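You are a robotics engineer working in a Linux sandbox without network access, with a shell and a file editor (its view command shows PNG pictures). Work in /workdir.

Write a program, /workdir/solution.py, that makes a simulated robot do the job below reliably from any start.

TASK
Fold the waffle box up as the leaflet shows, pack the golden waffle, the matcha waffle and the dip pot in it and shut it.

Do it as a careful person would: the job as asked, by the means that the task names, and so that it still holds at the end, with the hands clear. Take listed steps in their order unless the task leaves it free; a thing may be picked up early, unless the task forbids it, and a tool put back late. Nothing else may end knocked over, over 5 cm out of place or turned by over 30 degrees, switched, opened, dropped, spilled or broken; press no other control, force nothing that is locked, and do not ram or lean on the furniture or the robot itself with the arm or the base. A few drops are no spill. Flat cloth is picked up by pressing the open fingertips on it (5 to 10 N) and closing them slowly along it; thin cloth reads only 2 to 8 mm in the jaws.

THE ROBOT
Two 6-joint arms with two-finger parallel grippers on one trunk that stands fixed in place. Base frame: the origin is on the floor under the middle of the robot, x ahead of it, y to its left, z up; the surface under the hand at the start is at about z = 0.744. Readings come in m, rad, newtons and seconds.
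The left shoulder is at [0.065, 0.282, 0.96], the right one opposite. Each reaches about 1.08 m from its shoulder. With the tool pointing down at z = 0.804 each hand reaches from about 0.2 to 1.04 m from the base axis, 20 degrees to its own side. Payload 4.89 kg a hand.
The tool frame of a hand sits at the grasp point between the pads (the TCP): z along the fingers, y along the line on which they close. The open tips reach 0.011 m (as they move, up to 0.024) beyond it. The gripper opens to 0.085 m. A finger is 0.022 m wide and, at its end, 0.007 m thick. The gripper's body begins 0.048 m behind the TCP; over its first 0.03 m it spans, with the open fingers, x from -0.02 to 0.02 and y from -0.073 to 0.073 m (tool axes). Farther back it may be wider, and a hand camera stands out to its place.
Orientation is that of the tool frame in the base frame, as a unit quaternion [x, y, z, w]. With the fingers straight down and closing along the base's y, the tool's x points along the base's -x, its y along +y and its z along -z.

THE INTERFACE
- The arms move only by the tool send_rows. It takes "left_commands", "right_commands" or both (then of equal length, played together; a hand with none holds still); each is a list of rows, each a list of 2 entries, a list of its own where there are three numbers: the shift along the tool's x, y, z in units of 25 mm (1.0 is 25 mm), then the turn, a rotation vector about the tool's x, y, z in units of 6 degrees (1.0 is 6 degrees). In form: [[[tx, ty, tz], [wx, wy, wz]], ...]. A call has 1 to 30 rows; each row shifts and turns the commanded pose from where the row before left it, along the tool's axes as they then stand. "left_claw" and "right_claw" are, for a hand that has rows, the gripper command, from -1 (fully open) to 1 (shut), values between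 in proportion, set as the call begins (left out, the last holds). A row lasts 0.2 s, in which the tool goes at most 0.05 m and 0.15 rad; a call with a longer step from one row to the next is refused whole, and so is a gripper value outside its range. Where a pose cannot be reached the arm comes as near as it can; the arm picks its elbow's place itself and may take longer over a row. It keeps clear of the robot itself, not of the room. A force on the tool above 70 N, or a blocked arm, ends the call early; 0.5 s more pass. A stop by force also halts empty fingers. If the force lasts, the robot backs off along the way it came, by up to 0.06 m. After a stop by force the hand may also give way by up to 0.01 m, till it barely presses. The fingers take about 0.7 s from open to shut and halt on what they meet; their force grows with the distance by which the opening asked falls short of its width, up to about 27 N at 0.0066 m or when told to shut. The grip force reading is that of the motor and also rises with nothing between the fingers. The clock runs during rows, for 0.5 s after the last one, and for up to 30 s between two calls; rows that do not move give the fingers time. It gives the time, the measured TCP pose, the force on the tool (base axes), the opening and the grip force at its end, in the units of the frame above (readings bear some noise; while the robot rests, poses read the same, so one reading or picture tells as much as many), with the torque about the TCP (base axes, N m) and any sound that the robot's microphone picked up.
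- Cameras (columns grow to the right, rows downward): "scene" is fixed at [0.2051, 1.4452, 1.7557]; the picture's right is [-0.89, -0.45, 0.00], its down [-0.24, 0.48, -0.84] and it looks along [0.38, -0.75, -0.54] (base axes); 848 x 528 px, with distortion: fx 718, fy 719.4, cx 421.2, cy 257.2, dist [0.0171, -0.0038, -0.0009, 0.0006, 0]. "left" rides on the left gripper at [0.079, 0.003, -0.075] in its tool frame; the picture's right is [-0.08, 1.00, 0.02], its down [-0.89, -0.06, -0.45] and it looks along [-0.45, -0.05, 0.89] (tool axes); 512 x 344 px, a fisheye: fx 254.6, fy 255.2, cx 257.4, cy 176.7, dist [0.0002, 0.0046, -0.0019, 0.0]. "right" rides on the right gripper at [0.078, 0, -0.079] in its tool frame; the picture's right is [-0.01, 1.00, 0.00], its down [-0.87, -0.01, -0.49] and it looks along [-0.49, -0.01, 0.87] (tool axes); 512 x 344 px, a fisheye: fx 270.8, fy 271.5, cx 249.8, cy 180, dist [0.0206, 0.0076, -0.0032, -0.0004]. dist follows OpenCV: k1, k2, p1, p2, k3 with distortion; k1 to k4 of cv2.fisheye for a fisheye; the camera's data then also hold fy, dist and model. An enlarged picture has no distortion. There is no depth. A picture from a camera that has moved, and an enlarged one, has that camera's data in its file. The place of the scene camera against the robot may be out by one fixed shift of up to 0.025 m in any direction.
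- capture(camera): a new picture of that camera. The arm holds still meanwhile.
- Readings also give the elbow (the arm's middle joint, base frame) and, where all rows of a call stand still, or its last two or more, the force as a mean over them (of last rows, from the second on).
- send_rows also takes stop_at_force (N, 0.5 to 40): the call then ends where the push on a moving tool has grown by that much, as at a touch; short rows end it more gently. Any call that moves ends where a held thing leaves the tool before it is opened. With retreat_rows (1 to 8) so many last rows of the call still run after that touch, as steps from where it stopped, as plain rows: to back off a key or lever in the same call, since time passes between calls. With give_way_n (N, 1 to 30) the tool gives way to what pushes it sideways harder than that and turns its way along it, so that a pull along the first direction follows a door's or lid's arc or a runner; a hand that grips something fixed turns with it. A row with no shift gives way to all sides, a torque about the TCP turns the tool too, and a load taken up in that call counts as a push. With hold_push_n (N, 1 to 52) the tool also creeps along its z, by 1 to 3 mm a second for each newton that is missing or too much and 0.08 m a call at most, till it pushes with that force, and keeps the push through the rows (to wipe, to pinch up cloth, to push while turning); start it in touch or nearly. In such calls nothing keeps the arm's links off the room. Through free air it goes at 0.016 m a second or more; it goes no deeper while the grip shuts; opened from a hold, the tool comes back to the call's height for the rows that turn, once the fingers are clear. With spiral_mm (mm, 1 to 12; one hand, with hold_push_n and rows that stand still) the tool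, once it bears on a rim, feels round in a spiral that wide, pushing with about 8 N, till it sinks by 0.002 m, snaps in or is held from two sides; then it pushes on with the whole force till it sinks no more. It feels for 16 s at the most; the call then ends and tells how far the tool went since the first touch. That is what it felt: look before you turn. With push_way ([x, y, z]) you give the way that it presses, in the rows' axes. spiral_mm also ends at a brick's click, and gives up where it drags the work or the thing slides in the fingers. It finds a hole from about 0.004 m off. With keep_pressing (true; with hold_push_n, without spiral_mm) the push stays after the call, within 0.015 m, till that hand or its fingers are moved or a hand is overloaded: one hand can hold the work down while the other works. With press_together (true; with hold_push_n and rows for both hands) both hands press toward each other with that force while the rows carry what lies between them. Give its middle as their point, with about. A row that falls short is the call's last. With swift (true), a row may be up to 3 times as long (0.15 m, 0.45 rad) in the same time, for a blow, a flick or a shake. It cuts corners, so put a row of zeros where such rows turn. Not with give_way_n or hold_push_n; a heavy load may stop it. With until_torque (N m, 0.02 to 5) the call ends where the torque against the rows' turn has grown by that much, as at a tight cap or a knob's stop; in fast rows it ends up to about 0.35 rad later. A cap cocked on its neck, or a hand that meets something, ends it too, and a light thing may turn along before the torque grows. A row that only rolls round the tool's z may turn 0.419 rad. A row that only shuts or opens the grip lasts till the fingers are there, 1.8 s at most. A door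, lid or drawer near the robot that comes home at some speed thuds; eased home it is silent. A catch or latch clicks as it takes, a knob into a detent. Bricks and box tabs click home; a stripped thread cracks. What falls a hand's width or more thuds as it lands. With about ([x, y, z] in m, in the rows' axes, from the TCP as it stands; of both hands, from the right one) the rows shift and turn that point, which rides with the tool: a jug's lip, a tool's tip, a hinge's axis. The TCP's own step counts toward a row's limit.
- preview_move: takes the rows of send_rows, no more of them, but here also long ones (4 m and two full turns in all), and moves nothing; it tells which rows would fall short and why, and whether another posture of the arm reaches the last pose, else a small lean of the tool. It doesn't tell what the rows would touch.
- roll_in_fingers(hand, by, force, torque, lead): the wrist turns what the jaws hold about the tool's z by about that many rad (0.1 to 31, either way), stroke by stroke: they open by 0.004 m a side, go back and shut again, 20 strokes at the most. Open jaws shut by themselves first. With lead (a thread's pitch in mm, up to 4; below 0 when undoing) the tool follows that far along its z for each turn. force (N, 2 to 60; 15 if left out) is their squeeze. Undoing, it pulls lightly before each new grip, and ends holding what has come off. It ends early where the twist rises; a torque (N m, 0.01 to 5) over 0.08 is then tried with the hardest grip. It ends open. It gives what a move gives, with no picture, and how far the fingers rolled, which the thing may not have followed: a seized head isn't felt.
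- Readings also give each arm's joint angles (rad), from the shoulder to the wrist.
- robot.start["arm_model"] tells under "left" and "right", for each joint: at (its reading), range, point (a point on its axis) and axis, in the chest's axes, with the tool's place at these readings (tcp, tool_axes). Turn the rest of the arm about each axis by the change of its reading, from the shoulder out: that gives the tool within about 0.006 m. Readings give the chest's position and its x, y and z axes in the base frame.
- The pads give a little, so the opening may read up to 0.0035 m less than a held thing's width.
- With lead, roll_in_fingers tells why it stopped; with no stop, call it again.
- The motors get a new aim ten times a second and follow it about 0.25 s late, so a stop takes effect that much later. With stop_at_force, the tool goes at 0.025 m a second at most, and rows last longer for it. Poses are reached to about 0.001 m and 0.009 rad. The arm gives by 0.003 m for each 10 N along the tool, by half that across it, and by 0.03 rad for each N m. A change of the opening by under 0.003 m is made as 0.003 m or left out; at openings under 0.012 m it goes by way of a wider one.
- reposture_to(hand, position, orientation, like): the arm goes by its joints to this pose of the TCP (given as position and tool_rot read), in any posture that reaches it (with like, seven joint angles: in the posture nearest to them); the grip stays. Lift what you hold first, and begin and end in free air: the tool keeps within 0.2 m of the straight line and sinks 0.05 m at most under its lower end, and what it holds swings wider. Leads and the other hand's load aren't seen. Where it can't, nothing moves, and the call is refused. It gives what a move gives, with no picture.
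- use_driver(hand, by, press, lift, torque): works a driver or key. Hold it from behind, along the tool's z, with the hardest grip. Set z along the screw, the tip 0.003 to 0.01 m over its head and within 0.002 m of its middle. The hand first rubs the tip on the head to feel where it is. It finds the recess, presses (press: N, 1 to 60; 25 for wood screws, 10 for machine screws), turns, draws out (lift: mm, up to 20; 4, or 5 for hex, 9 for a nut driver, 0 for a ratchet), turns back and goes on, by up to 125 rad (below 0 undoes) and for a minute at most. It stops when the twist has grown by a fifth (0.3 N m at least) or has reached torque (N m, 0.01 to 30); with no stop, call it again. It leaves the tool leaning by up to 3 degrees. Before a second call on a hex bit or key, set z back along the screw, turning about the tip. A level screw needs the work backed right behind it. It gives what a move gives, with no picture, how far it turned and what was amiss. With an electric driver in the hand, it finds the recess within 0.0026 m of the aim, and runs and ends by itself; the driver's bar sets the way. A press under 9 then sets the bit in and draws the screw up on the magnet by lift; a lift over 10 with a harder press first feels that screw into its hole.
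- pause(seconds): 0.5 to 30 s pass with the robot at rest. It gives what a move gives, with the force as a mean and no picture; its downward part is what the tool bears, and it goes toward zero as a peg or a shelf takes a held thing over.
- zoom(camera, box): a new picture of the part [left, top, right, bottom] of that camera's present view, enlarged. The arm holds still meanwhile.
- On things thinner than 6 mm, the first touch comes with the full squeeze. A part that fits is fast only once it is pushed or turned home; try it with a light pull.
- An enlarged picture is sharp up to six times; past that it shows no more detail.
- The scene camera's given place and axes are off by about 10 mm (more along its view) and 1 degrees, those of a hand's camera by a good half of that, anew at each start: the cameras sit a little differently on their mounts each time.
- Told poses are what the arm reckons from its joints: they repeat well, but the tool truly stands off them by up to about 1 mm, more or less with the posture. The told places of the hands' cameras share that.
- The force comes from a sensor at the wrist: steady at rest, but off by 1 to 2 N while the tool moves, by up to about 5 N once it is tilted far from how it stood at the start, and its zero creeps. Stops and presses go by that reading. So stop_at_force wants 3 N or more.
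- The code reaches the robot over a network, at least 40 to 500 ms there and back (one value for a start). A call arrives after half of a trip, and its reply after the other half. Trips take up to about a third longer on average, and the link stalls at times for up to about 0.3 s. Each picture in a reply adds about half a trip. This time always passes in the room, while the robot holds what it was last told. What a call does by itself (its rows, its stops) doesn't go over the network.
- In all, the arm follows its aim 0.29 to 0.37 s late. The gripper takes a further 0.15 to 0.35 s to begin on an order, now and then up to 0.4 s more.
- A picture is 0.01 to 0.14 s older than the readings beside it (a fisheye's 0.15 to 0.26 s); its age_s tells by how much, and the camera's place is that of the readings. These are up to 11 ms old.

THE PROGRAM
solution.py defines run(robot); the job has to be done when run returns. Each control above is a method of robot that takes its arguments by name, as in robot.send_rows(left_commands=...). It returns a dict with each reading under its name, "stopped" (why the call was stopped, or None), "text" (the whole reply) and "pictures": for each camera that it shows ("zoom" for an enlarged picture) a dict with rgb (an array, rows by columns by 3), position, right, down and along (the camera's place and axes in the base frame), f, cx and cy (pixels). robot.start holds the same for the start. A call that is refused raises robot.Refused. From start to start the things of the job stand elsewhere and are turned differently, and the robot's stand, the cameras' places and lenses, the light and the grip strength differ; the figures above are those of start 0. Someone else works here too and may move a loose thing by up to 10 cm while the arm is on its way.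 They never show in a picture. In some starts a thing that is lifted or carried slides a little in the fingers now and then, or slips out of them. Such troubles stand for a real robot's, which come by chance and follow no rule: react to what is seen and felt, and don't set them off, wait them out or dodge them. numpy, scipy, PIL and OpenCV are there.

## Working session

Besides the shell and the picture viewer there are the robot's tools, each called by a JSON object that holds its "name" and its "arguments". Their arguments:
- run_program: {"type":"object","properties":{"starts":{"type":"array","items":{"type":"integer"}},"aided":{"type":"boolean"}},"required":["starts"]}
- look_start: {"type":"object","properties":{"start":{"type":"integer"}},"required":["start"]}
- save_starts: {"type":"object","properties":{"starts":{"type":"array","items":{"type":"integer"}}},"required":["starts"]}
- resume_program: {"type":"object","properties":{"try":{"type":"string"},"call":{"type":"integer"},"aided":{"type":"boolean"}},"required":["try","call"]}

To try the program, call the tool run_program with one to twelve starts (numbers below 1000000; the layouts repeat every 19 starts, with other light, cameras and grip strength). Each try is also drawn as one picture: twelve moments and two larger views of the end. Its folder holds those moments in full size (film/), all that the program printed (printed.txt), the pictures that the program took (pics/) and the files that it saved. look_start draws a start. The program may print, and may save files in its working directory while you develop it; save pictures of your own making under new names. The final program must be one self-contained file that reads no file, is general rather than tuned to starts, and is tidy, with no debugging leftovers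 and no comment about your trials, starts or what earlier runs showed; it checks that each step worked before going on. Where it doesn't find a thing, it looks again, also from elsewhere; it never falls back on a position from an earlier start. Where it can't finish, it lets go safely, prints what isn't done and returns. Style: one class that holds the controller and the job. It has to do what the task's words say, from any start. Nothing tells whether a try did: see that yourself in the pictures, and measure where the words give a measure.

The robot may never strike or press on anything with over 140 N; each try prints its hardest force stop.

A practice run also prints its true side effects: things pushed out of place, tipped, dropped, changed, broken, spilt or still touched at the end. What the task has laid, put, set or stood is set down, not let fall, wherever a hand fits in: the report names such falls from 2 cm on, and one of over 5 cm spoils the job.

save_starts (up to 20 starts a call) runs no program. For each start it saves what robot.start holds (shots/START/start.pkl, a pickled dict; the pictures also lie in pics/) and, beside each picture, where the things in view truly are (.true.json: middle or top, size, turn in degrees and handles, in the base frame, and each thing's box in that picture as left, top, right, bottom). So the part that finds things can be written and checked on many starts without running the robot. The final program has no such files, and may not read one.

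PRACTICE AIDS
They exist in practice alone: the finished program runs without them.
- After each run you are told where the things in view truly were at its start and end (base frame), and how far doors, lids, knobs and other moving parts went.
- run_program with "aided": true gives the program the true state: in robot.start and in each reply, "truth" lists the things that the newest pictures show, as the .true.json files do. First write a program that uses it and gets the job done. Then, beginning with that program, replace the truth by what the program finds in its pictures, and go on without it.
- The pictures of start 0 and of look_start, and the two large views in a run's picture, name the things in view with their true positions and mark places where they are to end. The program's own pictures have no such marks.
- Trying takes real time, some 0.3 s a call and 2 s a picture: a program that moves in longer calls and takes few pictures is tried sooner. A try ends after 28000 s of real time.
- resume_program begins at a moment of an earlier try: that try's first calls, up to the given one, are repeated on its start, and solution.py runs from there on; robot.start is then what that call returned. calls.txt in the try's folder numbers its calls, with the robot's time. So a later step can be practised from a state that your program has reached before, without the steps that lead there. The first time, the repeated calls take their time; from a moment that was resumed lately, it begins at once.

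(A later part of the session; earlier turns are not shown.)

```bash
cd /workdir && cat src/d_plan.py src/e_fold.py
```

```text
    # ------------------------------------------------------------------ sharing out the work

    @staticmethod
    def strokes(name, rows, width, rolls=(90, -90), shifts=(0,), hands=HANDS, leans=(0, -12, 12, -25, 25)):
        """The ways in which a hand can make a stroke across this panel's crease."""
        crease = level(np.r_[PANELS[name].hinge[:2], 0, heading(PANELS[name].out)])
        ways = [SimpleNamespace(hand=hand, frame=crease @ rigid(shift * Y), width=width, cost=abs(lean) / 3,
                                grip=turn(X, lean) @ turn(Z, roll) @ DOWN)
                for hand, roll, lean, shift in product(hands, rolls, leans, shifts)]
        for way in ways:
            way.poses = stroke(way, rows, width)
        return ways

    def room_for(self, shape, card, skip):
        """Room at each pose of an arm whose first balls (skip) may touch the card; 25 is plenty."""
        table, *room = self.room_blocks()
        gaps = [self.clearance(shape, room), 2 * self.clearance(shape, self.food_blocks()),
                3 * self.clearance(shape, [table], skip=6), 3 * self.clearance(shape, card, skip=skip)]
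        return np.minimum(np.min(gaps, 0), 25)

    def rank(self, ways, card):
        """The ways, the best first. A way may have partners, one of which the other hand is to take."""
        for way in ways:
            way.shape = arm_shape(way.hand, self.box @ np.array(way.poses), way.width)
            way.room = self.room_for(way.shape, card, 12).min()
            if hasattr(way, 'partners'):
                way.partner = self.rank(way.partners, card)[0]
                way.room = min(way.room, way.partner.room, 2 * arm_gaps(way.shape, way.partner.shape).min())
        return sorted(ways, key=lambda way: way.cost - way.room)

    def held_angles(self, hold):
        """The angles that change when the box is held down so: held by its lid, the tray tips up."""
        tipped = max(self.angles['floor'], self.angles['back wall'] + self.angles['lid'] - 3)
        return {'floor': tipped, 'back wall': 0, 'lid': 0} if hold is ON_LID else {}

    def pair(self, ways, hold, folded, least):
        """The best way together with a pose in which the other hand holds the box, and their score."""
        held = self.held_angles(hold)
        before, after = self.card_blocks(**held), self.card_blocks(**held, **folded)
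        ways = self.rank(ways, [block for block, moved in zip(before, after) if (block[0] == moved[0]).all()])
        best = SimpleNamespace(score=least, room=-np.inf)
        for hand in OTHER[ways[0].hand], ways[0].hand:
            own = [way for way in ways if way.hand != hand and way.room - way.cost + 5 > best.score]
            if not own:
                continue
            poses = np.array([inv(self.box) @ self.pose(hand)] + [rigid(spot) @ pose for spot in hold.spots for pose in HOLDS])
            tips = poses[:, :3, 3] + TIP[2] * poses[:, :3, 2]
            shape = arm_shape(hand, self.box @ poses, 0)
            room = self.room_for(shape, before + after, 6)
            costs = norm(tips - hold.spots.mean(0), axis=1) / 30 + 4 * (1 + poses[:, 2, 2])
            costs += self.retries * np.random.default_rng(self.retries).random(len(poses)) * 9
            costs[0] = -5 if self.holder and self.holder.hand == hand and self.holder.hold is hold else np.inf
            for way in own:
                off_line = abs(apply(inv(way.frame), tips)[:, 1]) / 4 if hold is ON_LID else 0
                total = costs + way.cost + off_line
                hopeful = np.flatnonzero(np.minimum(room, way.room) - total > best.score)
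                if len(hopeful):
                    gaps = arm_gaps(SimpleNamespace(centres=shape.centres[hopeful], radii=shape.radii), way.shape)
                    gaps = np.minimum(np.minimum(gaps, room[hopeful]), way.room)
                    scores = gaps - total[hopeful] - 2 * np.maximum(10 - gaps, 0)
                    k = scores.argmax()
                    if scores[k] > best.score:
                        best = SimpleNamespace(score=scores[k], room=gaps[k], way=way,
                                               hold=poses[hopeful[k]] if hopeful[k] else None)
                        best.why = way.room, room[hopeful[k]], hopeful[k]  #dbg
        return best

    def team_up(self, ways, hold, **folded):
        """Choose a way, and hold the box down with the other hand, clear of it and of the folded card."""
        plan = self.make_room(lambda least: self.pair(ways, hold, folded, least))
        self.note('team %s room %.0f cost %.0f hold %d' % (plan.way.hand, plan.room, plan.way.cost, plan.hold is not None), *(['(%.0f %.0f %d)' % plan.why] if plan.room < 15 else []))  #dbg
        hand = plan.way.hand
        if plan.hold is None:
            self.bear_down(OTHER[hand], hold.force)
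        else:
            self.let_go()
            self.park(hand)
            held = self.held_angles(hold)
            self.press(OTHER[hand], plan.hold, vec(0, -35, 125) if held else 65 * Z, hold.force)
            self.holder = SimpleNamespace(hand=OTHER[hand], hold=hold, free={name: self.angles[name] for name in held})
            self.angles.update(held)
            self.find_held_box(hand)
        return plan.way

    def find_held_box(self, hand):
        before = self.box
        self.inspect(hand)
        if abs(apply(self.box - before, PANELS['floor'].corners)).max() > 20:
            self.let_go()
            raise RuntimeError('the box has moved')

    def press(self, hand, pose, offset, force):
        """Come down from an offset on card that the shut fingers touch in this pose, and push on it."""
        self.travel(hand, self.box @ rigid(offset) @ pose, 0)
        self.run_path(hand, [rigid(6 * unit(offset)) @ pose], stop_at_force=7)
        outward = unit((self.aim[hand][:3, 3] - ARM_BASE * MIRROR[hand]) * (1, 1, 0)) @ self.box[:3, :3]
        self.run_path(hand, [pose, rigid(-force / 2.4 * (Z + 0.18 * outward)) @ pose], step=4)
        self.bear_down(hand, force)

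    def bear_down(self, hand, force):
        """Bring a hand's push to this force, straight down."""
        for _ in range(3):
            excess = self.force(hand) - force * Z
            if norm(excess) > 3 and excess[2] > -0.8 * force:
                self.nudge(hand, excess * (0.3, 0.3, 0.4))
        self.log('press', hand)  #dbg
        if self.force(hand)[2] < force / 2:
            raise RuntimeError(f'the {hand} hand finds nothing to press on')

    def lift_off(self, hand, height=80):
        """Ease a hand's push and raise it."""
        self.move({hand: [rigid(self.pose(hand)[:3, 3] + 3 * Z, self.aim[hand][:3, :3])]}, step=8, wait=0)
        self.nudge(hand, height * Z)

    def let_go(self):
        if self.holder:
            hand = self.holder.hand
            self.park(OTHER[hand])
            self.angles.update(self.holder.free)
            self.holder = None
            self.lift_off(hand)

    def awkwardness(self, place):
        """Grows as a place of the box lies far from an arm, askew to the table or near the counter."""
        reach = max(norm(apply(level(place), 60 * Y) - ARM_BASE * MIRROR[hand]) for hand in HANDS)
        along = apply(inv(level(self.corner)) @ level(place), 65 * Y)[1]
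        return reach / 15 + abs(wrap(place[3] - self.corner[3], 180)) / 10 + max(0, 720 - along) / 25

    def other_places(self):
        """Places along the table's edge that the box can be slid to, the handiest first."""
        outline = vec(*product((-0.5, 0, 0.5), (-0.5, 0.5), (0, 1)))
        things = [apply(level(food.place), outline * food.size) for food in self.foods.values()]
        things = np.concatenate(things + [apply(level(self.leaflet), np.linspace(-Y, Y, 12) * LEAFLET_WIDTH / 2)])
        card = self.card_blocks()

        def gap(place):
            return block_gaps(apply(self.box @ inv(level(place)), things), card).min()

        borne, margins = np.r_[PANELS['floor'].corners, [200 * Y]], vec(18, 18, 18, 18, 45)
        places, least = [], min(12, gap(self.place) - 2)
        for along, skew in product(range(300, 1000, 40), (-24, -12, 0, 12, 24)):
            yaw = skew + 90 - 90 * self.far
            middle = apply(level(self.corner), vec((margins - borne @ turn(Z, yaw)[0]).max(), along, 0))
            place = np.r_[middle[:2], self.place[2], self.place[3] + wrap(self.corner[3] + yaw - self.place[3])]
            if gap(place) > 35 and min(map(gap, np.linspace(self.place, place, 9))) > least:
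                places.append(place)
        return sorted(places, key=self.awkwardness)

    def make_room(self, planner):
        """The planner's best plan. If it is cramped here and less so elsewhere, slide the box there first."""
        plan, goal = planner(-40), None
        if self.angles[self.near + ' side'] > 70:
            here, holder, best = self.place, self.holder, plan.score - self.awkwardness(self.place) + 7
            self.holder = None
            for self.place in self.other_places():
                least = max(best + self.awkwardness(self.place), min(plan.score, 18))
                score = planner(least).score if least < 24 else least
                if score > least:
                    best, goal = score - self.awkwardness(self.place), self.place
            self.place, self.holder = here, holder
        if goal is not None:
            self.note('move by', goal - self.place, 'from %.0f' % plan.score)  #dbg
            self.slide_box(goal)
            plan = planner(-40)
        if plan.room < 0:
            raise RuntimeError('the hands have no room for it')
        return plan

    def slide_box(self, goal):
        """Pinch the near side and slide the box to another place."""
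        self.let_go()
        start = self.place.copy()
        moves = [inv(self.box) @ level(place) for place in np.linspace(start, goal, 8)]
        ways = self.strokes(self.near + ' side', [(1, 85, 0), (1, 28, 0)], 0, shifts=(0, -30, 30))
        for way in ways:
            way.poses += [move @ way.poses[1] for move in moves]
        way = self.rank(ways, [])[0]
        self.note('slide %s room %.0f cost %.0f' % (way.hand, way.room, way.cost))  #dbg
        if way.room < 0:
            raise RuntimeError('no hand can slide the box')
        self.park(OTHER[way.hand])
        self.find_held_box(way.hand)
        self.travel(way.hand, self.box @ way.poses[0], 40)
        self.run_path(way.hand, [way.poses[1]], stop_at_force=5)
        self.set_grip(way.hand, 0)
        self.run_path(way.hand, way.poses[2:], step=12)
        self.place += goal - start
        self.set_grip(way.hand, 40)
        self.nudge(way.hand, 60 * Z)
        self.find_held_box(way.hand)

    # ------------------------------------------------------------------ folding

    def sweep(self, way, rows, width=0, **options):
        self.run_path(way.hand, stroke(way, rows, width), **options)
        self.trace(way, width)  #dbg

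    def enter(self, way, row, width=0):
        """Come to the first row of a stroke through free air."""
        self.travel(way.hand, self.box @ stroke(way, [row], width)[0], width)

    def reached(self, way, width=0):
        """(distance outside the crease, height) of the working spot."""
        return apply(inv(way.frame), self.spot(way.hand, working_spot(way, width)))[::2]

    def load(self, way):
        """(outward, upward) force on the working hand."""
        return (self.force(way.hand) @ way.frame[:3, :3])[::2]

    def feel_edge(self, way, distance, force):
        """Press the outer pad on the table and against the card's edge, this far outside the crease.

        Trues up the way by what is felt, and returns how far the hand aims into the card.
        """
        out, up = distance + 7, -2.5
        self.enter(way, (out, 70, 6), way.width)
        self.sweep(way, [(out, 8, 6)], way.width, stop_at_force=6)
        for _ in range(3):
            self.sweep(way, [(out, up, 6)], way.width, step=3)
            if self.load(way)[1] > 2:
                break
            up -= 2
        way.frame = way.frame @ rigid((np.clip(self.reached(way, way.width)[1] + 0.6, -2, 2)) * Z)
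        up = -1.6 if self.load(way)[1] > 2 else -3
        self.sweep(way, [(out - 2, up, 6), (distance - 2.5, up, 6)], way.width, step=3)
        out = distance - 2.5
        for _ in range(3):
            if self.load(way)[0] < 0.85 * force:
                out -= min(4, (force - self.load(way)[0]) / 2.4)
                self.sweep(way, [(out, up, 6)], way.width, step=3)
        felt = self.reached(way, way.width)[0]
        if self.load(way)[0] < 0.6 * force:
            raise RuntimeError("the pad doesn't feel the card's edge")
        way.frame = way.frame @ rigid((felt - distance) * X)
        return felt - out

    def fold_up(self, name, hold, top=None, seconds=0):
        """Lift a flat panel by its edge and fold it over; press it on to the top angle to set the crease."""
        panel = PANELS[name]
        outs, alongs = ((panel.corners - panel.hinge) @ turn(Z, heading(panel.out))).T[:2]
        depth, ends = outs.max(), alongs[outs > outs.max() - 1]

        def lifting(angle, preload=4.5):
            radius = depth - np.interp(angle, (55, 80, 105), (preload, 4.5, 10))
            return *chain((radius, angle), (1.5, angle - 90), (np.interp(angle, (0, 90), (0.8, 1.3)), -90)), 6

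        def creasing(angle):
            return *chain((depth - 10 - 7 * cos(angle), angle), (1.5, angle - 90), (7, 0), (1.3, -90)), 0

        def pressed_to():
            out, up = self.reached(way)
            return heading(vec(out - 7, up - 0.2)) + 2

        rows = [(depth + 7, 70, 6), (depth + 7, 0, 6), lifting(60), lifting(120), (-20, 22, 0)]
        ways = self.strokes(name, rows, 45, shifts=ends.mean() + np.ptp(ends) * vec(0, -0.27, 0.27))
        way = self.team_up(ways, hold, **{name: top or 120})
        preload = 8
        if self.angles[name] < 12:
            preload = self.feel_edge(way, depth, (15 if hold is ON_FLOOR else 12) + 4 * self.retries) + 1.5
            self.sweep(way, [lifting(angle, preload) for angle in range(4, 53, 12)]
                       + [lifting(35, 2), lifting(20, -2), (depth + 7, 8, 6)], 45)
        elif self.angles[name] < 50:
            self.enter(way, rows[0], 45)
        if self.angles[name] < 50:
            self.sweep(way, [(depth + 5, 0, 6), lifting(0, 0)], 45, step=15)
            self.sweep(way, [lifting(angle, preload) for angle in range(0, 121, 10)], 45, wait=2)
            self.sweep(way, [*((*chain((depth - 8, angle)), 6) for angle in range(105, 44, -15)), (depth, 75, 6)], 45)
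            self.angles[name] = 62
        if top:
            self.enter(way, (depth + 12, 75, 0))
            self.sweep(way, [(depth + 12, 20, 0), *map(creasing, np.linspace(60, top, 9))], wait=2)
            aim = top
            for _ in range(4):
                if pressed_to() < top - 1.5:
                    aim += min(top - pressed_to(), 5)
                    self.sweep(way, [creasing(aim)])
            for share in (0.15, 0.25, 0.6):
                self.pause(share * seconds)
                self.note('pressed to %.1f' % pressed_to())  #dbg
                if pressed_to() > top + 0.7:
                    aim += top - pressed_to()
                    self.sweep(way, [creasing(aim)], wait=0)
            self.sweep(way, [*map(creasing, np.linspace(top, 80, 6)), (25, 85, 0)])
            self.angles[name] = 88
        self.check(way.hand, name, 75 if top else 45)

    def fold_ear(self, name):
        """Swing an ear of a standing side round into the box, far enough for it to stay, and right the side."""
        sx, sy = np.sign(PANELS[name].hinge[:2])
        arms = {hand: apply(inv(self.box), ARM_BASE * MIRROR[hand]) for hand in HANDS}

        def pushing(way, angle, gap=0, height=15):
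            along, normal = vec(-sx * sin(angle), sy * cos(angle), 0), vec(sx * cos(angle), sy * sin(angle), 0)
            rotation = (turn(np.cross(Z, arms[way.hand]), np.interp(angle, (0, 120), (way.lean, way.late_lean)))
                        @ turn(np.cross(Z, normal), 15) @ turn(Z, way.roll) @ DOWN)
            return fingertip(vec(sx * 91.5, sy * 73.3, height) + 45 * along + (1.5 + gap) * normal, normal, rotation)

        ways = [SimpleNamespace(hand=hand, roll=roll, lean=lean, late_lean=late_lean, width=0,
                                cost=lean / 5 + late_lean / 3 + abs(cos(roll)))
                for hand, roll, (lean, late_lean) in product(HANDS, range(0, 360, 45),
                                                             ((0, 0), (15, 0), (0, 12), (15, 12), (25, 12), (8, 24)))]
        for way in ways:
            way.poses = [pushing(way, -30, 12, 85), pushing(way, -30, 12), *(pushing(way, a) for a in (20, 60, 105, 148))]
        way = self.team_up(ways, ON_FLOOR, **{name: 148})
        self.travel(way.hand, self.box @ way.poses[0], 0)
        self.run_path(way.hand, [way.poses[1]], stop_at_force=6)
        self.run_path(way.hand, [pushing(way, angle) for angle in range(-30, 91, 15)], stop_at_force=15)
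        self.log('ear 90', way.hand)  #dbg
        self.run_path(way.hand, [pushing(way, angle) for angle in np.linspace(100, 148, 5)])
        self.pause(6)
        self.log('ear top', way.hand)  #dbg
        beside = [rigid(-55 * sy * Y) @ pushing(way, 0, gap, height) for gap, height in ((18, 42), (-2.5, 42), (18, 85))]
        self.run_path(way.hand, [*(pushing(way, angle) for angle in range(130, -31, -20)), beside[0]])
        self.log('ear off', way.hand)  #dbg
        self.run_path(way.hand, [beside[1]], step=4, wait=4)
        self.log('side', way.hand)  #dbg
        self.run_path(way.hand, [beside[0]], step=2, wait=0)
        self.run_path(way.hand, [beside[2]])
        self.angles[name] = 85
        self.check(way.hand, name, 55)

    def break_wall(self, names, bends, rest):
        """Scoop up the far edge of a wall and the two panels on it, and bend them through these angles."""
        lengths = [abs(PANELS[name].corners[2, 1] - PANELS[name].hinge[1]) for name in names]
        edge = sum(lengths)
        under = [(edge - inward, up, tilt) for inward, up, tilt in (
            (3.7, 4.6, 14), (4.7, 10.6, 24), (6.7, 17.6, 36), (9.7, 23.6, 48), (15.7, 27.6, 55), (27.7, 30.6, 55))]
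        arc = scooping(lengths - 21 * Z, bends)
        away = [(edge + 11, arc[0][1], 40), (edge + 11, arc[0][1] + 60, 30)]
        ways = self.strokes(names[0], [(edge + 7, 70, 6), (edge + 7, 0, 6), *under[2::2], *arc[::-4], *away], 45)
        way = self.team_up(ways, ON_FLOOR, **dict(zip(names, bends[-1])))
        self.feel_edge(way, edge, 11 + 3 * self.retries)
        self.angles.update(zip(names, rest))
        self.sweep(way, under, 45)
        self.sweep(way, arc, 45, step=20)
        self.sweep(way, arc[::-1] + away, 45, step=20)
        self.check(way.hand, names[0], 20)

    def roll_front(self, names):
        """Stand the front wall up, roll it over the ears and push its tabs into their slots."""
        over = [(130, 110, 30), (130, 40, 35), (96.5, 36, 50)]
        for wall, bend, tilt in ((33, 18, 50), (50, 24, 42), (62, 32, 34), (70, 42, 26), (76, 57, 18), (81, 75, 10),
                                 (84, 92, 4)):
            over.append((*chain((53.1, wall), (6.7, wall + 0.45 * bend), (45, wall + bend), (1.5, wall + bend - 90),
                                (11, -tilt)), tilt))
        if self.angles['wall top'] + self.angles['inner wall'] > 55:
            over = [(95, 110, 20), (95, 22, 20), (55, 30, 12), (14, 46, 4), (9, 61, 4), (-5, 66, 4), (-28, 65, 4)]
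        down = [(-36, 57, 4), (-40, 45, 4), (-41, 33, 2), (-39, 22, 0), (-35, 14, -4), (-29, 14, -4)]
        ways = self.strokes('front wall', over[::2] + down[2::2] + [(-10, 8, -4)], 0, rolls=(0, 180))
        way = self.team_up(ways, ON_FLOOR, **dict(zip(names, (88, 50, 60))))
        self.enter(way, over[0])
        self.angles.update(zip(names, (48, 50, 35)))
        self.sweep(way, over[1:], step=20)
        self.sweep(way, down, step=5)
        # The tabs rub on the floor: push them over it with a lift, then ease off and draw them down.
        aim, across = down[-1][0], 0
        for force in (14, 19, 22, *np.arange(24, 40, 0.7)):
            aim += np.clip((force + self.load(way)[0]) / 2.2, 0, 7)
            self.sweep(way, [(aim, min(self.reached(way)[1] + 2.5, 23), -4)], step=1.2, wait=2)
            out = self.reached(way)[0]
            across += out > -19
            if self.clicks > 1 or out > -2 or (force < 20 and self.load(way)[0] > -3.5):
                break
            if across > 2:
                self.sweep(way, [(out + 4.5, 17, -4), (out + 4.5, 7, -4), (out + 2, 13, -4)], step=2, wait=3)
                aim, across = out + 2, 0
                if self.clicks > 1:
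                    break
        self.sweep(way, [(-32, 20, -4), (-32, 90, 0)], step=10)
        if self.clicks:
            self.angles.update(zip(names, (89.5, 81, 98)))
        self.check(way.hand, 'front wall', 78)
        self.angles.update(zip(names, (89.5, 81, 98)))
```

```bash
cd /workdir && cat src/f_pack.py src/g_run.py src/dbg.py dev/x5.py dev/x7.py
```

```text
    # ------------------------------------------------------------------ packing

    def grasps(self, food, frame, slack=24, rise=35, off_middle=0):
        """For each hand and grip, the roomiest pose on a food that lies in this frame, and a score for it."""
        width, spins = food.size[1], range(0, 360, 15 if food.name == 'dip pot' else 180)
        grips = [tool(vec(off_middle, 0, 4 + 8 * cos(lean) + 11 * sin(lean) + abs(sin(cant)) * (width / 2 + 7)),
                      turn(X, cant) @ turn(Y, lean) @ turn(Z, roll) @ DOWN, Z * (tip_length(width) - 8))
                 for lean, cant, roll in GRIPS]
        frames = np.array([[rigid(up * Z) @ frame @ level(vec(0, 0, 0, spin)) for up in (0, rise)] for spin in spins])
        poses = frames @ np.array(grips)[:, None, None]
        rooms = np.concatenate([self.room_for(arm_shape(hand, poses, width + slack), self.card_blocks()[1:], 0)
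                                for hand in HANDS]).reshape(-1, len(spins), 2).min(2)
        return [SimpleNamespace(hand=hand, pose=poses[k, room.argmax(), 0], frame=frames[room.argmax(), 0], rise=rise,
                                width=width + slack, score=room.max() + 20 * np.sign(room.max() - 2) - lean / 5 - abs(cant) / 2)
                for (hand, (k, (lean, cant, _))), room in zip(product(HANDS, enumerate(GRIPS)), rooms)]

    @staticmethod
    def best_grip(picks, puts):
        """The score of the best grip that does for both ends (above 0 if it can be done), and those ends."""
        return max(((min(pick.score, put.score), pick, put) for pick, put in zip(picks, puts)), key=lambda entry: entry[0])

    def free_frames(self, food):
        """Frames on bare table in which the food could be set down, in easy reach."""
        blocks = self.room_blocks()[1:] + self.card_blocks() + self.food_blocks()
        spots = self.table_top(70)[4:, 1:4].reshape(-1, 3)
        spots = spots[np.min([block_gaps(spots + up * Z, blocks) for up in (0, 60, 120)], 0) > 80]
        spots = sorted(spots, key=lambda spot: max(norm(spot - ARM_BASE * MIRROR[hand]) for hand in HANDS))
        return [level(np.r_[spot, yaw]) for spot in spots[:7] for yaw in range(0, 180, 180 if food.name == 'dip pot' else 30)]

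    def grip_force(self, hand):
        readings = []
        for _ in range(4):
            self.pause(0.5)
            readings.append(self.reply[hand + '_grasp_force'])
        return np.mean(readings)

    def grip_gently(self, hand, width):
        """Creep up on a food's width, since jaws that meet it at speed crush it; then tighten a little."""
        for opening in width + np.arange(2.4, -6, -0.4):
            self.set_grip(hand, opening + 4)
            self.set_grip(hand, opening)
            if self.grip_force(hand) > 0.4:
                break
        else:
            raise RuntimeError('the jaws find nothing')
        self.note('touch at %.1f' % opening)  #dbg
        for squeeze in (3.2, 6.4):
            self.set_grip(hand, opening - squeeze)
            if self.grip_force(hand) > 2:
                break

    def lower(self, hand, pose):
        """Go down to a pose in the base frame, slowly enough not to dent a food that is in the way."""
        self.run_path(hand, [inv(self.box) @ pose], step=1, stop_at_force=3.5)

    def take_hold(self, food, pick):
        hand = pick.hand
        self.park(OTHER[hand])
        self.travel(hand, rigid(pick.rise * Z) @ pick.pose, pick.width)
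        shift = self.food_shift(hand, food, pick.frame)
        if shift is None or norm(shift) > 8 + 4 * self.retries:
            raise RuntimeError(f'the {food.name} has moved')
        self.lower(hand, pick.pose)
        self.grip_gently(hand, food.size[1])

    def set_down(self, put, shift=0):
        """Lower the food from above its place, less its shift in the fingers, and let go of it."""
        pose = rigid(1.5 * Z - shift) @ put.pose
        self.move({put.hand: [rigid(put.rise * Z) @ pose]})
        with suppress(RuntimeError):
            self.lower(put.hand, pose)
        landed = self.pose(put.hand)[2, 3] < pose[2, 3] + 10
        if landed:
            self.set_grip(put.hand, put.width)
            self.carried = None
        self.move({put.hand: [rigid(put.rise * Z) @ pose]}, step=10)
        if not landed:
            raise RuntimeError('something is in the way of the food')

    def carry(self, food, pick, put):
        """Take a food from one place to another. If that goes wrong, put it back."""
        hand = pick.hand
        self.take_hold(food, pick)
        self.carried = SimpleNamespace(size=food.size, pose=inv(pick.pose) @ pick.frame)
        try:
            self.nudge(hand, pick.rise * Z, step=8)
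            self.travel(hand, rigid(put.rise * Z) @ put.pose)
            if self.grip_force(hand) < 0.3:
                raise RuntimeError(f'the {food.name} has slipped out')
            shift = self.food_shift(hand, food, self.pose(hand) @ self.carried.pose)
            along = put.frame[:3, 0]
            self.set_down(put, 0 if shift is None else along * (shift @ along))
        finally:
            if self.carried and self.grip_force(hand) > 0.3:
                self.travel(hand, rigid(pick.rise * Z) @ pick.pose)
                self.set_down(pick)
            self.carried = None

    def turn_waffle(self, food):
        """Push one end of a waffle round with a fingertip, so that a hand can take it."""
        ways = []
        for end, side, angle in product((-1, 1), (-1, 1), (25, 45, 60, 75)):
            pivot, spot = -21 * end * X, vec(end * (food.size[0] / 2 - 10), side * food.size[1] / 2, 0)
            frames = [level(food.place) @ tool(pivot, turn(Z, -end * side * part), pivot) for part in np.linspace(0, angle, 5)]
            gain = max(grasp.score - off / 2 for off in (0, 30) for grasp in self.grasps(food, frames[-1], off_middle=off))
            frames = inv(self.box) @ np.array(frames)
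            points, normals = frames[:, :3, 3] + frames[:, :3, :3] @ spot, side * frames[:, :3, 1]
            for hand, swing, tilt, roll in product(HANDS, range(-60, 61, 30), (0, 25, 45, 55), (0, 180)):
                if abs(swing) + angle / 2 < 90:
                    rotation = turn(Z, heading(normals[2]) + swing) @ turn(Y, tilt) @ turn(Z, roll) @ DOWN
                    poses = [fingertip(points[k] + gap * normals[k] + (up + 11 * sin(tilt)) * Z, normals[k], rotation)
                             for k, gap, up in ((0, 14, 40), (0, 14, 4), *product(range(5), (0,), (4,)), (4, 10, 4), (4, 10, 40))]
                    ways.append(SimpleNamespace(hand=hand, poses=poses, width=0, cost=tilt / 10 + abs(swing) / 20 - gain))
                    ways[-1].turned = self.box @ frames[-1]  #dbg
        way = next((way for way in self.rank(ways, self.card_blocks()) if way.room > 2), None)
        if way is None:
            raise RuntimeError(f'no hand reaches the {food.name}')
        self.note('turn %s room %.0f cost %.0f' % (way.hand, way.room, way.cost))  #dbg
        self.turned = way.turned  #dbg
        self.park(OTHER[way.hand])
        self.travel(way.hand, self.box @ way.poses[0], 0)
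        self.lower(way.hand, self.box @ way.poses[1])
        self.run_path(way.hand, way.poses[2:], step=3, stop_at_force=5)

    def bring_in_reach(self, food):
        """Draw a waffle nearer by its end; if that can't be gripped either, turn it."""
        best, pick = max(enumerate(self.grasps(food, level(food.place), off_middle=30)), key=lambda entry: entry[1].score)
        if pick.score < 0:
            return self.turn_waffle(food)
        draws = [rigid(turn(Z, bearing) @ vec(60, 0, 2)) for bearing in range(0, 360, 30)]
        draw = max(draws, key=lambda draw: min(self.grasps(food, draw @ pick.frame, off_middle=30)[best].score + 15,
                                               max(grasp.score for grasp in self.grasps(food, draw @ pick.frame))))
        self.note('draw', pick.hand, '%.0f' % pick.score, draw[:2, 3])  #dbg
        self.take_hold(food, pick)
        self.move({pick.hand: [draw @ pick.pose]}, step=3, stop_at_force=5)
        self.set_grip(pick.hand, pick.width)
        self.nudge(pick.hand, pick.rise * Z)
        food.place[:2] += draw[:2, 3]

    def pack(self, name):
        """Set a food down in the box; first turn it or move it on the table if no one grip does for that."""
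        self.let_go()
        for _ in range(6):
            food = self.find_food(name)
            del self.foods[name]
            if name == 'dip pot':
                edge = min(self.far * other.place[0] - other.size[1] / 2 for other in self.packed.values())
                across = max(edge - food.size[1] / 2 - 6, (edge - PACKING_SPAN - 1) / 2)
            else:
                across = -22 if self.packed else 20
            slot = vec(self.far * across, 2, 3, 90)
            picks, puts = self.grasps(food, level(food.place)), self.grasps(food, self.box @ level(slot), 8, 70)
            score, pick, put = self.best_grip(picks, puts)
            self.note('direct %s %.0f pick %.0f put %.0f' % (pick.hand, score, *(max(g.score for g in ends) for ends in (picks, puts))))  #dbg
            if score > 0:
                self.carry(food, pick, put)
                food.place = slot
                return self.find_packed(put.hand, food)
            if max(pick.score for pick in picks) < 0 and name != 'dip pot':
                self.bring_in_reach(food)
                self.foods[name] = food
                continue
            stages = [self.grasps(food, frame) for frame in self.free_frames(food)]
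            stage = max(stages, key=lambda stage: min(self.best_grip(picks, stage)[0], self.best_grip(stage, puts)[0] - 12), default=puts)
            score, pick, put = self.best_grip(picks, stage)
            self.note('stage %s %.0f %.0f' % (pick.hand, score, self.best_grip(stage, puts)[0]))  #dbg
            if min(score, self.best_grip(stage, puts)[0]) < 0:
                break
            self.carry(food, pick, put)
            self.foods[name] = SimpleNamespace(place=np.r_[put.frame[:3, 3], heading(put.frame[:, 0])], size=food.size)
        raise RuntimeError(f"the {name} can't be brought to the box")

    def find_packed(self, hand, food):
        """Make sure by sight that a food lies on the box's floor, and note where."""
        self.inspect(hand)
        name, views = food.name, []
        for distance in (240, 290, 200):
            corners = apply(self.box @ level(food.place), vec(*product((-0.6, 0, 0.6), (-0.6, 0, 0.6), (0,))) * food.size)
            views.append(self.look(hand, corners, distance, views))
            seen = self.spot_food(views[-1], name, 3)
            if seen:
                self.note('packed', seen.size, self.food_error(name, level(seen.place)))  #dbg
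                food.place = np.r_[apply(inv(self.box), seen.place[:3]), seen.place[3] - self.place[3]]
                self.note('  at', food.place)  #dbg
                if abs(food.place[:2]).max() < 75:
                    self.packed[name] = food
                    return
        raise RuntimeError(f'the {name} is not in the box')

    def push_aside(self, name):
        """Push a waffle in the box to the far side, to make room for what comes next."""
        food = self.packed[name]
        start = self.far * food.place[0] - food.size[1] / 2 - 7 - 27 * abs(cos(food.place[3]))
        end = PACKING_SPAN - 2 - sum(other.size[1] for other in self.packed.values())
        rows = [(-80.5 - edge, up, 0) for edge, up in ((start, 75), (start, 5.5), (end, 5.5), (end - 6, 5.5), (end - 6, 75))]
        ways = self.strokes(self.near + ' side', rows, 0, rolls=(0, 180), shifts=(-self.far * food.place[1],), leans=(0,))
        for way in ways:
            way.width = 40
        try:
            del self.packed[name]
            way = self.team_up(ways, ON_WALL)
        finally:
            self.packed[name] = food
        self.travel(way.hand, self.box @ way.poses[0], way.width)
        self.lower(way.hand, self.box @ way.poses[1])
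        self.move({way.hand: [self.box @ way.poses[2]]}, step=1.2, stop_at_force=3.5)
        self.log('pushed', way.hand)  #dbg
        self.nudge(way.hand, -6 * self.far * X)
        self.nudge(way.hand, 70 * Z)
        food.place[0] = self.far * (end + food.size[1] / 2)
        self.find_packed(way.hand, food)
        if self.far * food.place[0] - food.size[1] / 2 < end - 4:
            raise RuntimeError(f'the {name} leaves no room')

    # ------------------------------------------------------------------ shutting

    def raise_lid(self, names):
        """Lift the open lid till its creases keep it high enough for a hand to get behind it."""
        wall, lid = self.angles['back wall'], self.angles['lid']
        if wall + lid > 55:
            return
        arc = [(out, max(up, 8), tilt) for out, up, tilt in scooping((53.2, 125), [(wall - 6, lid), (66, lid + 8), (90, 35)])]
        away = [(arc[0][0] + 70, arc[0][1], 55), (arc[0][0] + 80, arc[0][1] + 40, 45)]
        way = self.team_up(self.strokes('back wall', away + arc[::-3], 75), ON_WALL, **dict(zip(names, (90, 35))))
        self.enter(way, away[1], 75)
        self.angles.update(zip(names, (50, 15)))
        self.sweep(way, away[:1] + arc, 75, step=20)
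        self.pause(10)
        self.sweep(way, arc[::-1] + away, 75, step=20)
        self.check(way.hand, 'back wall', 35, 'lid')

    def shut(self, names):
        """With the open hand astride the back corner, bring the lid down; tuck the flap in with the other."""
        def astride(lid):
            return 1.8, 44.2, 90 - lid + np.degrees(np.arcsin(12 * sin(lid) / 75))

        def tucking(way, lid, flap):
            out, up = chain((153, 180), (53.2, 90), (142.9, 90 - lid), (28, 90 - lid - flap), (1.5, 180 - lid - flap))
            normal = vec(-cos(lid + flap), 0, sin(lid + flap))
            return way.frame @ fingertip(vec(out, 0, up), normal, turn(Y, 45) @ way.grip)

        self.raise_lid(names)
        under = [(190, 60, 62), (112.4, 26.6, 62), (75.2, 46.2, 60), (30.2, 50.7, 58)]
        ways = self.strokes('back wall', [*under, *map(astride, (35, 60, 90)), (20, 100, 9)], 75)
        for way in ways:
            way.partners = self.strokes('front wall', [(55, 125, 45), (24, 66, 45), (60, 110, 45)], 0, (0, 180), hands=[OTHER[way.hand]])
            for partner in way.partners:
                partner.poses[1:1] = [tucking(partner, 68, 40), tucking(partner, 76, 108)]
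        rear = self.team_up(ways, ON_WALL, **dict(zip(names, (90, 55))))
        front = rear.partner
        self.enter(rear, under[0], 75)
        self.angles.update(zip(names, (90, 55)))
        self.sweep(rear, [*under[1:], *map(astride, (35, 45, 55))], 75, step=15)
        self.holder = None
        self.lift_off(front.hand, 12)
        self.nudge(front.hand, -50 * Y)
        self.travel(front.hand, self.box @ front.poses[0])
        self.sweep(rear, [astride(68)], 75)
        self.log('68', rear.hand)  #dbg
        self.run_path(front.hand, [tucking(front, 68, flap) for flap in (40, 55, 70, 90, 108)], step=8)
        self.log('tuck', front.hand)  #dbg
        stopped = self.move({front.hand: [self.box @ tucking(front, lid, 108) for lid in range(69, 77)],
                             rear.hand: self.box @ np.array(stroke(rear, map(astride, range(69, 77)), 75))})
        self.log('in', front.hand)  #dbg
        self.log('in', rear.hand)  #dbg
        if stopped:
            raise RuntimeError(f'the arms stopped: {stopped}')
        self.run_path(front.hand, front.poses[-2:], step=15)
        self.sweep(rear, map(astride, range(77, 92)), 75, stop_at_force=12)
        self.angles.update(zip(names, (89, 91, 88)))
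        self.pause(20)
        self.log('held', rear.hand)  #dbg
        self.nudge(rear.hand, vec(0, 6, 10), step=2)
        self.sweep(rear, [(20, 100, 9)], 75)
        self.pause(5)
        self.check(rear.hand, 'lid', 84, 'back wall')

    # ------------------------------------------------------------------ the job

    def back_off(self):
        """Take both hands away from the work, the one that holds the box last."""
        for hand in HANDS:
            if not self.holder or hand != self.holder.hand:
                with suppress(RuntimeError):
                    if self.spot(hand)[2] < 110:
                        self.lift_off(hand)
                with suppress(RuntimeError):
                    self.park(hand)
        self.let_go()

    def attempt(self, step, subject, *arguments):
        """Do a step; if it goes wrong, back off, see how things stand and try again."""
        for self.retries in range(4):
            self.note('STEP', step.__name__, subject)  #dbg
            try:
                if self.retries:
                    self.back_off()
                    self.park('right')
                    self.inspect('left', *(name for name in np.ravel(subject) if name in PANELS))
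                return step(subject, *arguments)
            except RuntimeError as error:
                self.note('TROUBLE', error)  #dbg
                trouble = error
        raise trouble

    def steps(self):
        """The leaflet's folds in its order, then the packing and the lid."""
        near, far = self.near, OTHER[self.near]
        return [*((self.fold_up, side + ' side', ON_FLOOR, 151, 12) for side in (near, far)),
                *((self.fold_ear, f'{side} {end} ear') for end in ('back', 'front') for side in (far, near)),
                (self.break_wall, FRONT, [(15, 7, 15), (72, 12, 15)], (33, 3, 8)),
                (self.roll_front, FRONT),
                (self.break_wall, BACK, [(15, 5, 12), (66, 5, 15), (90, 25, 15)], (30, 5, 12)),
                *((self.fold_up, side + ' wing', ON_LID, 161, 6) for side in (near, far)),
                (self.fold_up, 'flap', ON_LID),
                *((step, name) for name in FOODS[:2] for step in (self.pack, self.push_aside)),
                (self.pack, FOODS[2]),
                (self.shut, BACK)]


import pickle, time, traceback
np.set_printoptions(suppress=True, linewidth=200, precision=1)
_f = open('log.txt', 'w'); VERBOSE = False
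def _note(s, *a): print('%.0f' % s.reply.get('time_s', 0), *a, file=_f, flush=True)
def _heard(s):
    ex = [l for l in s.reply['text'].split('\n') if l and not l.startswith(('left_', 'right_', 'chest', 'time_s', 'stops so')) and 'joints allow' not in l]
    if ex: s.note('>>', [e[:150] for e in ex])
def _truth(s, name, r=None):
    for t in (r or s.reply).get('truth', []):
        if t['name'] == name: return t
def _box_error(s):
    t = s.truth('waffle box')
    if not t: return ''
    return 'true-est %s yaw %.1f t%g' % (apply(inv(s.box), np.array(t['centre']) * 1e3) - 1.5 * Z, wrap(t['yaw'] - s.place[3]), t['tilt'])
def _true_angles(s):
    return ' '.join(''.join(w[0] for w in t['name'].split()[2:]).upper() + '=%g' % t['now'] for t in sorted(s.reply.get('truth', []), key=lambda t: t['name']) if 'now' in t and abs(t['now'] - s.last.get(t['name'], 0)) > .7 and not s.last.update({t['name']: t['now']}))
def _log(s, tag, h, spot=TIP):
    s.note(tag, h[0], 'at', s.spot(h, spot), 'err', (s.pose(h) - s.aim[h])[:3, 3] @ s.box[:3, :3], 'F', s.force(h), 'w%.1f' % s.width(h), s.true_angles(), s.box_error())
def _keep(s, view):
    s.kept = getattr(s, 'kept', 0) + 1
    state = {k: v for k, v in s.__dict__.items() if k not in ('robot', 'reply', 'lens', 'mask')}
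    v = dict(view.__dict__); v.pop('rgb'); v['lens'] = dict(v['lens'])
    pickle.dump((v, state, s.reply.get('truth')), open('view%03d.pkl' % s.kept, 'wb'))
    s.note('view', s.kept, view.camera)
for _k, _v in dict(note=_note, heard_log=_heard, truth=_truth, box_error=_box_error, true_angles=_true_angles, log=_log, keep=_keep, last={}).items():
    setattr(WaffleBoxJob, _k, _v)

def run(robot):
    s = WaffleBoxJob(robot)
    if 'STATE_' in globals():
        import base64, zlib
        s.__dict__.update(pickle.loads(zlib.decompress(base64.b64decode(STATE_)))); s.angles = {**dict.fromkeys(PANELS, 0), **s.angles}; s.retries = 0; s.pause(0.5)
        if s.holder: s.holder.hold = next((h for h in (ON_LID, ON_WALL) if hasattr(s.holder, 'hold') and np.array_equal(h.spots, s.holder.hold.spots)), ON_FLOOR)
    try: trial(s)
    except Exception as e: s.note('EXC', repr(e), [(f.name, f.lineno) for f in traceback.extract_tb(e.__traceback__)[2:]])
ROOMS_=[[[749.0, 220.0, 744.0, -37.0], [636.7, -574.4, 744.0, 2.0], [995.9, 163.4, 744.0, -13.8]], [[839.0, 11.0, 741.0, 169.0], [593.5, -650.4, 741.0, 1.0], [1024.9, -15.9, 741.0, -9.1]], [[812.0, 155.0, 748.0, 7.0], [997.9, -439.7, 748.0, 33.0], [1068.1, 319.8, 748.0, 34.5]], [[778.0, -195.0, 748.0, -24.0], [519.5, -725.8, 748.0, -7.5], [1050.3, -45.6, 748.0, -21.8]], [[775.0, 21.0, 741.0, -175.0], [596.0, -668.6, 741.0, 0.5], [1006.0, -180.5, 741.0, 4.2]], [[829.0, 152.0, 734.0, 31.0], [714.0, -547.0, 734.0, 11.5], [1058.5, 101.3, 734.0, 14.9]], [[777.0, 12.0, 732.0, -2.0], [604.2, -712.2, 732.0, -2.5], [962.9, -20.4, 732.0, -5.5]], [[702.0, 353.0, 733.0, 53.0], [904.6, -147.4, 733.0, 39.5], [858.1, 542.9, 733.0, 41.0]], [[786.0, 224.0, 745.0, 158.0], [650.0, -580.0, 745.0, 1.5], [1000.0, 150.0, 745.0, 1.0]], [[703.0, 255.0, 741.0,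 20.0], [930.0, -350.0, 741.0, 29.0], [994.9, 341.5, 741.0, 44.0]], [[805.0, 22.0, 732.0, 149.0], [451.6, -680.2, 732.0, -12.5], [960.5, -159.5, 732.0, -21.1]], [[760.0, 197.0, 733.0, 12.0], [703.2, -558.7, 733.0, 11.0], [1038.8, 46.6, 733.0, -4.8]], [[779.0, -97.0, 738.0, 157.0], [456.4, -810.0, 738.0, -11.5], [1008.6, -226.4, 738.0, -12.6]], [[849.0, -61.0, 749.0, 157.0], [518.9, -774.1, 749.0, -11.0], [1025.0, -254.6, 749.0, -27.5]], [[752.0, 183.0, 742.0, 29.0], [689.8, -560.8, 742.0, 6.5], [1120.5, 126.0, 742.0, 8.4]], [[809.0, 232.0, 735.0, 155.0], [763.0, -507.8, 735.0, 10.5], [1144.9, 171.8, 735.0, 10.9]], [[756.0, -2.0, 745.0, -1.0], [677.1, -598.1, 745.0, 7.0], [1012.1, 15.0, 745.0, 3.2]], [[827.0, 318.0, 739.0, 36.0], [787.3, -422.5, 739.0, 15.0], [1042.5, 231.4, 739.0, 21.0]], [[754.0, 427.0, 742.0, 77.0], [898.5, -88.9, 742.0, 42.5], [880.6, 605.7, 742.0, 35.8]]]
def true_foods(s,r=None):
    for n in FOODS:
        t=s.truth(n,r)
        if t: s.foods[n]=SimpleNamespace(name=n,place=vec(t['centre'][0]*1e3,t['centre'][1]*1e3,t['foot_top_z'][0]*1e3,t['yaw']),size=np.array(t['size'])*1e3)
def true_place(s):
    t=s.truth('waffle box'); s.place=np.r_[np.array(t['centre'])*1e3-1.5*Z,t['yaw']]; s.place[:3]=apply(s.box,.8*Y)
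def cheat(s):
    for h in HANDS: s.view(h,s.robot.start['pictures'][h])
    true_place(s); true_foods(s)
    _,s.corner,s.leaflet=map(np.array,min(ROOMS_,key=lambda r:norm(r[0][:2]-s.place[:2])+abs(wrap(r[0][3]-s.place[3]))))
    s.corner[2]=s.leaflet[2]=s.place[2]
def _trace(s, way, w):
    s.note(' sw', way.hand[0], s.reached(way, w), 'F', s.load(way), s.true_angles(), *(['H', s.force(s.holder.hand), s.box_error()[8:]] if VERBOSE and s.holder else []))
def truth_angles(s, r=None):
    out = {}
    for t in (r or s.reply).get('truth', []):
        if 'now' in t: out[t['name'][11:].replace('lid wing', 'wing').replace('lid flap', 'flap')] = t['now']
    return out
def _angle_error(s, names):
    a = truth_angles(s)
    return ' '.join('%s %.0f/%s' % (''.join(w[0] for w in n.split()).upper(), s.angles[n], '%.0f' % a[n] if n in a else '?') for n in names)
WaffleBoxJob.angle_error = _angle_error
def _food_error(s, name, pose):
    t = s.truth(name)
    if not t: return name[0] + ':?'
    return '%s: true-est %s yaw %.0f t%g %s' % (name[0], apply(inv(pose), np.r_[t['centre'][:2], t['foot_top_z'][0]] * 1e3), wrap(t['yaw'] - heading(pose[:, 0]), 180), t['tilt'], np.int32(np.array(t['size']) * 1e3 + .5))
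WaffleBoxJob.food_error = _food_error
WaffleBoxJob.trace = _trace
def why(s, ways, n=2):
    table, *room = s.room_blocks(); out = []
    for h in HANDS:
      for w in [w for w in s.rank(ways, s.card_blocks()) if w.hand == h][:n]:
        g = lambda b, k: (block_gaps(w.shape.centres[:, k:], b) - w.shape.radii[k:])
        f = lambda a, k=0: '%.0f@%s' % (a.min(), ','.join(str(i + (k if j else 0)) for j, i in enumerate(np.unravel_index(a.argmin(), a.shape))))
        out.append('%s c%.0f: sp %s leaf %s ctr %s tab %s card %s' % (w.hand[0], w.cost, f(w.shape.spare), f(g(room[:1], 0)), f(g(room[1:], 0)), f(g([table], 6), 6), f(g(s.card_blocks(), 12), 12)))
    return '\n    ' + '\n    '.join(out) + '\n'
def trial(s):
    s.survey(); true_foods(s, s.robot.start)
    for step in s.folds():
        s.attempt(*step)
    s.let_go(); s.back_off(); s.inspect('left')
def trial(s):
    global VERBOSE; VERBOSE = True
    s.clicks = 0; s.carried = None
    for step in s.folds()[7:]:
        s.attempt(*step)
    s.let_go(); s.back_off(); s.inspect('left')
```

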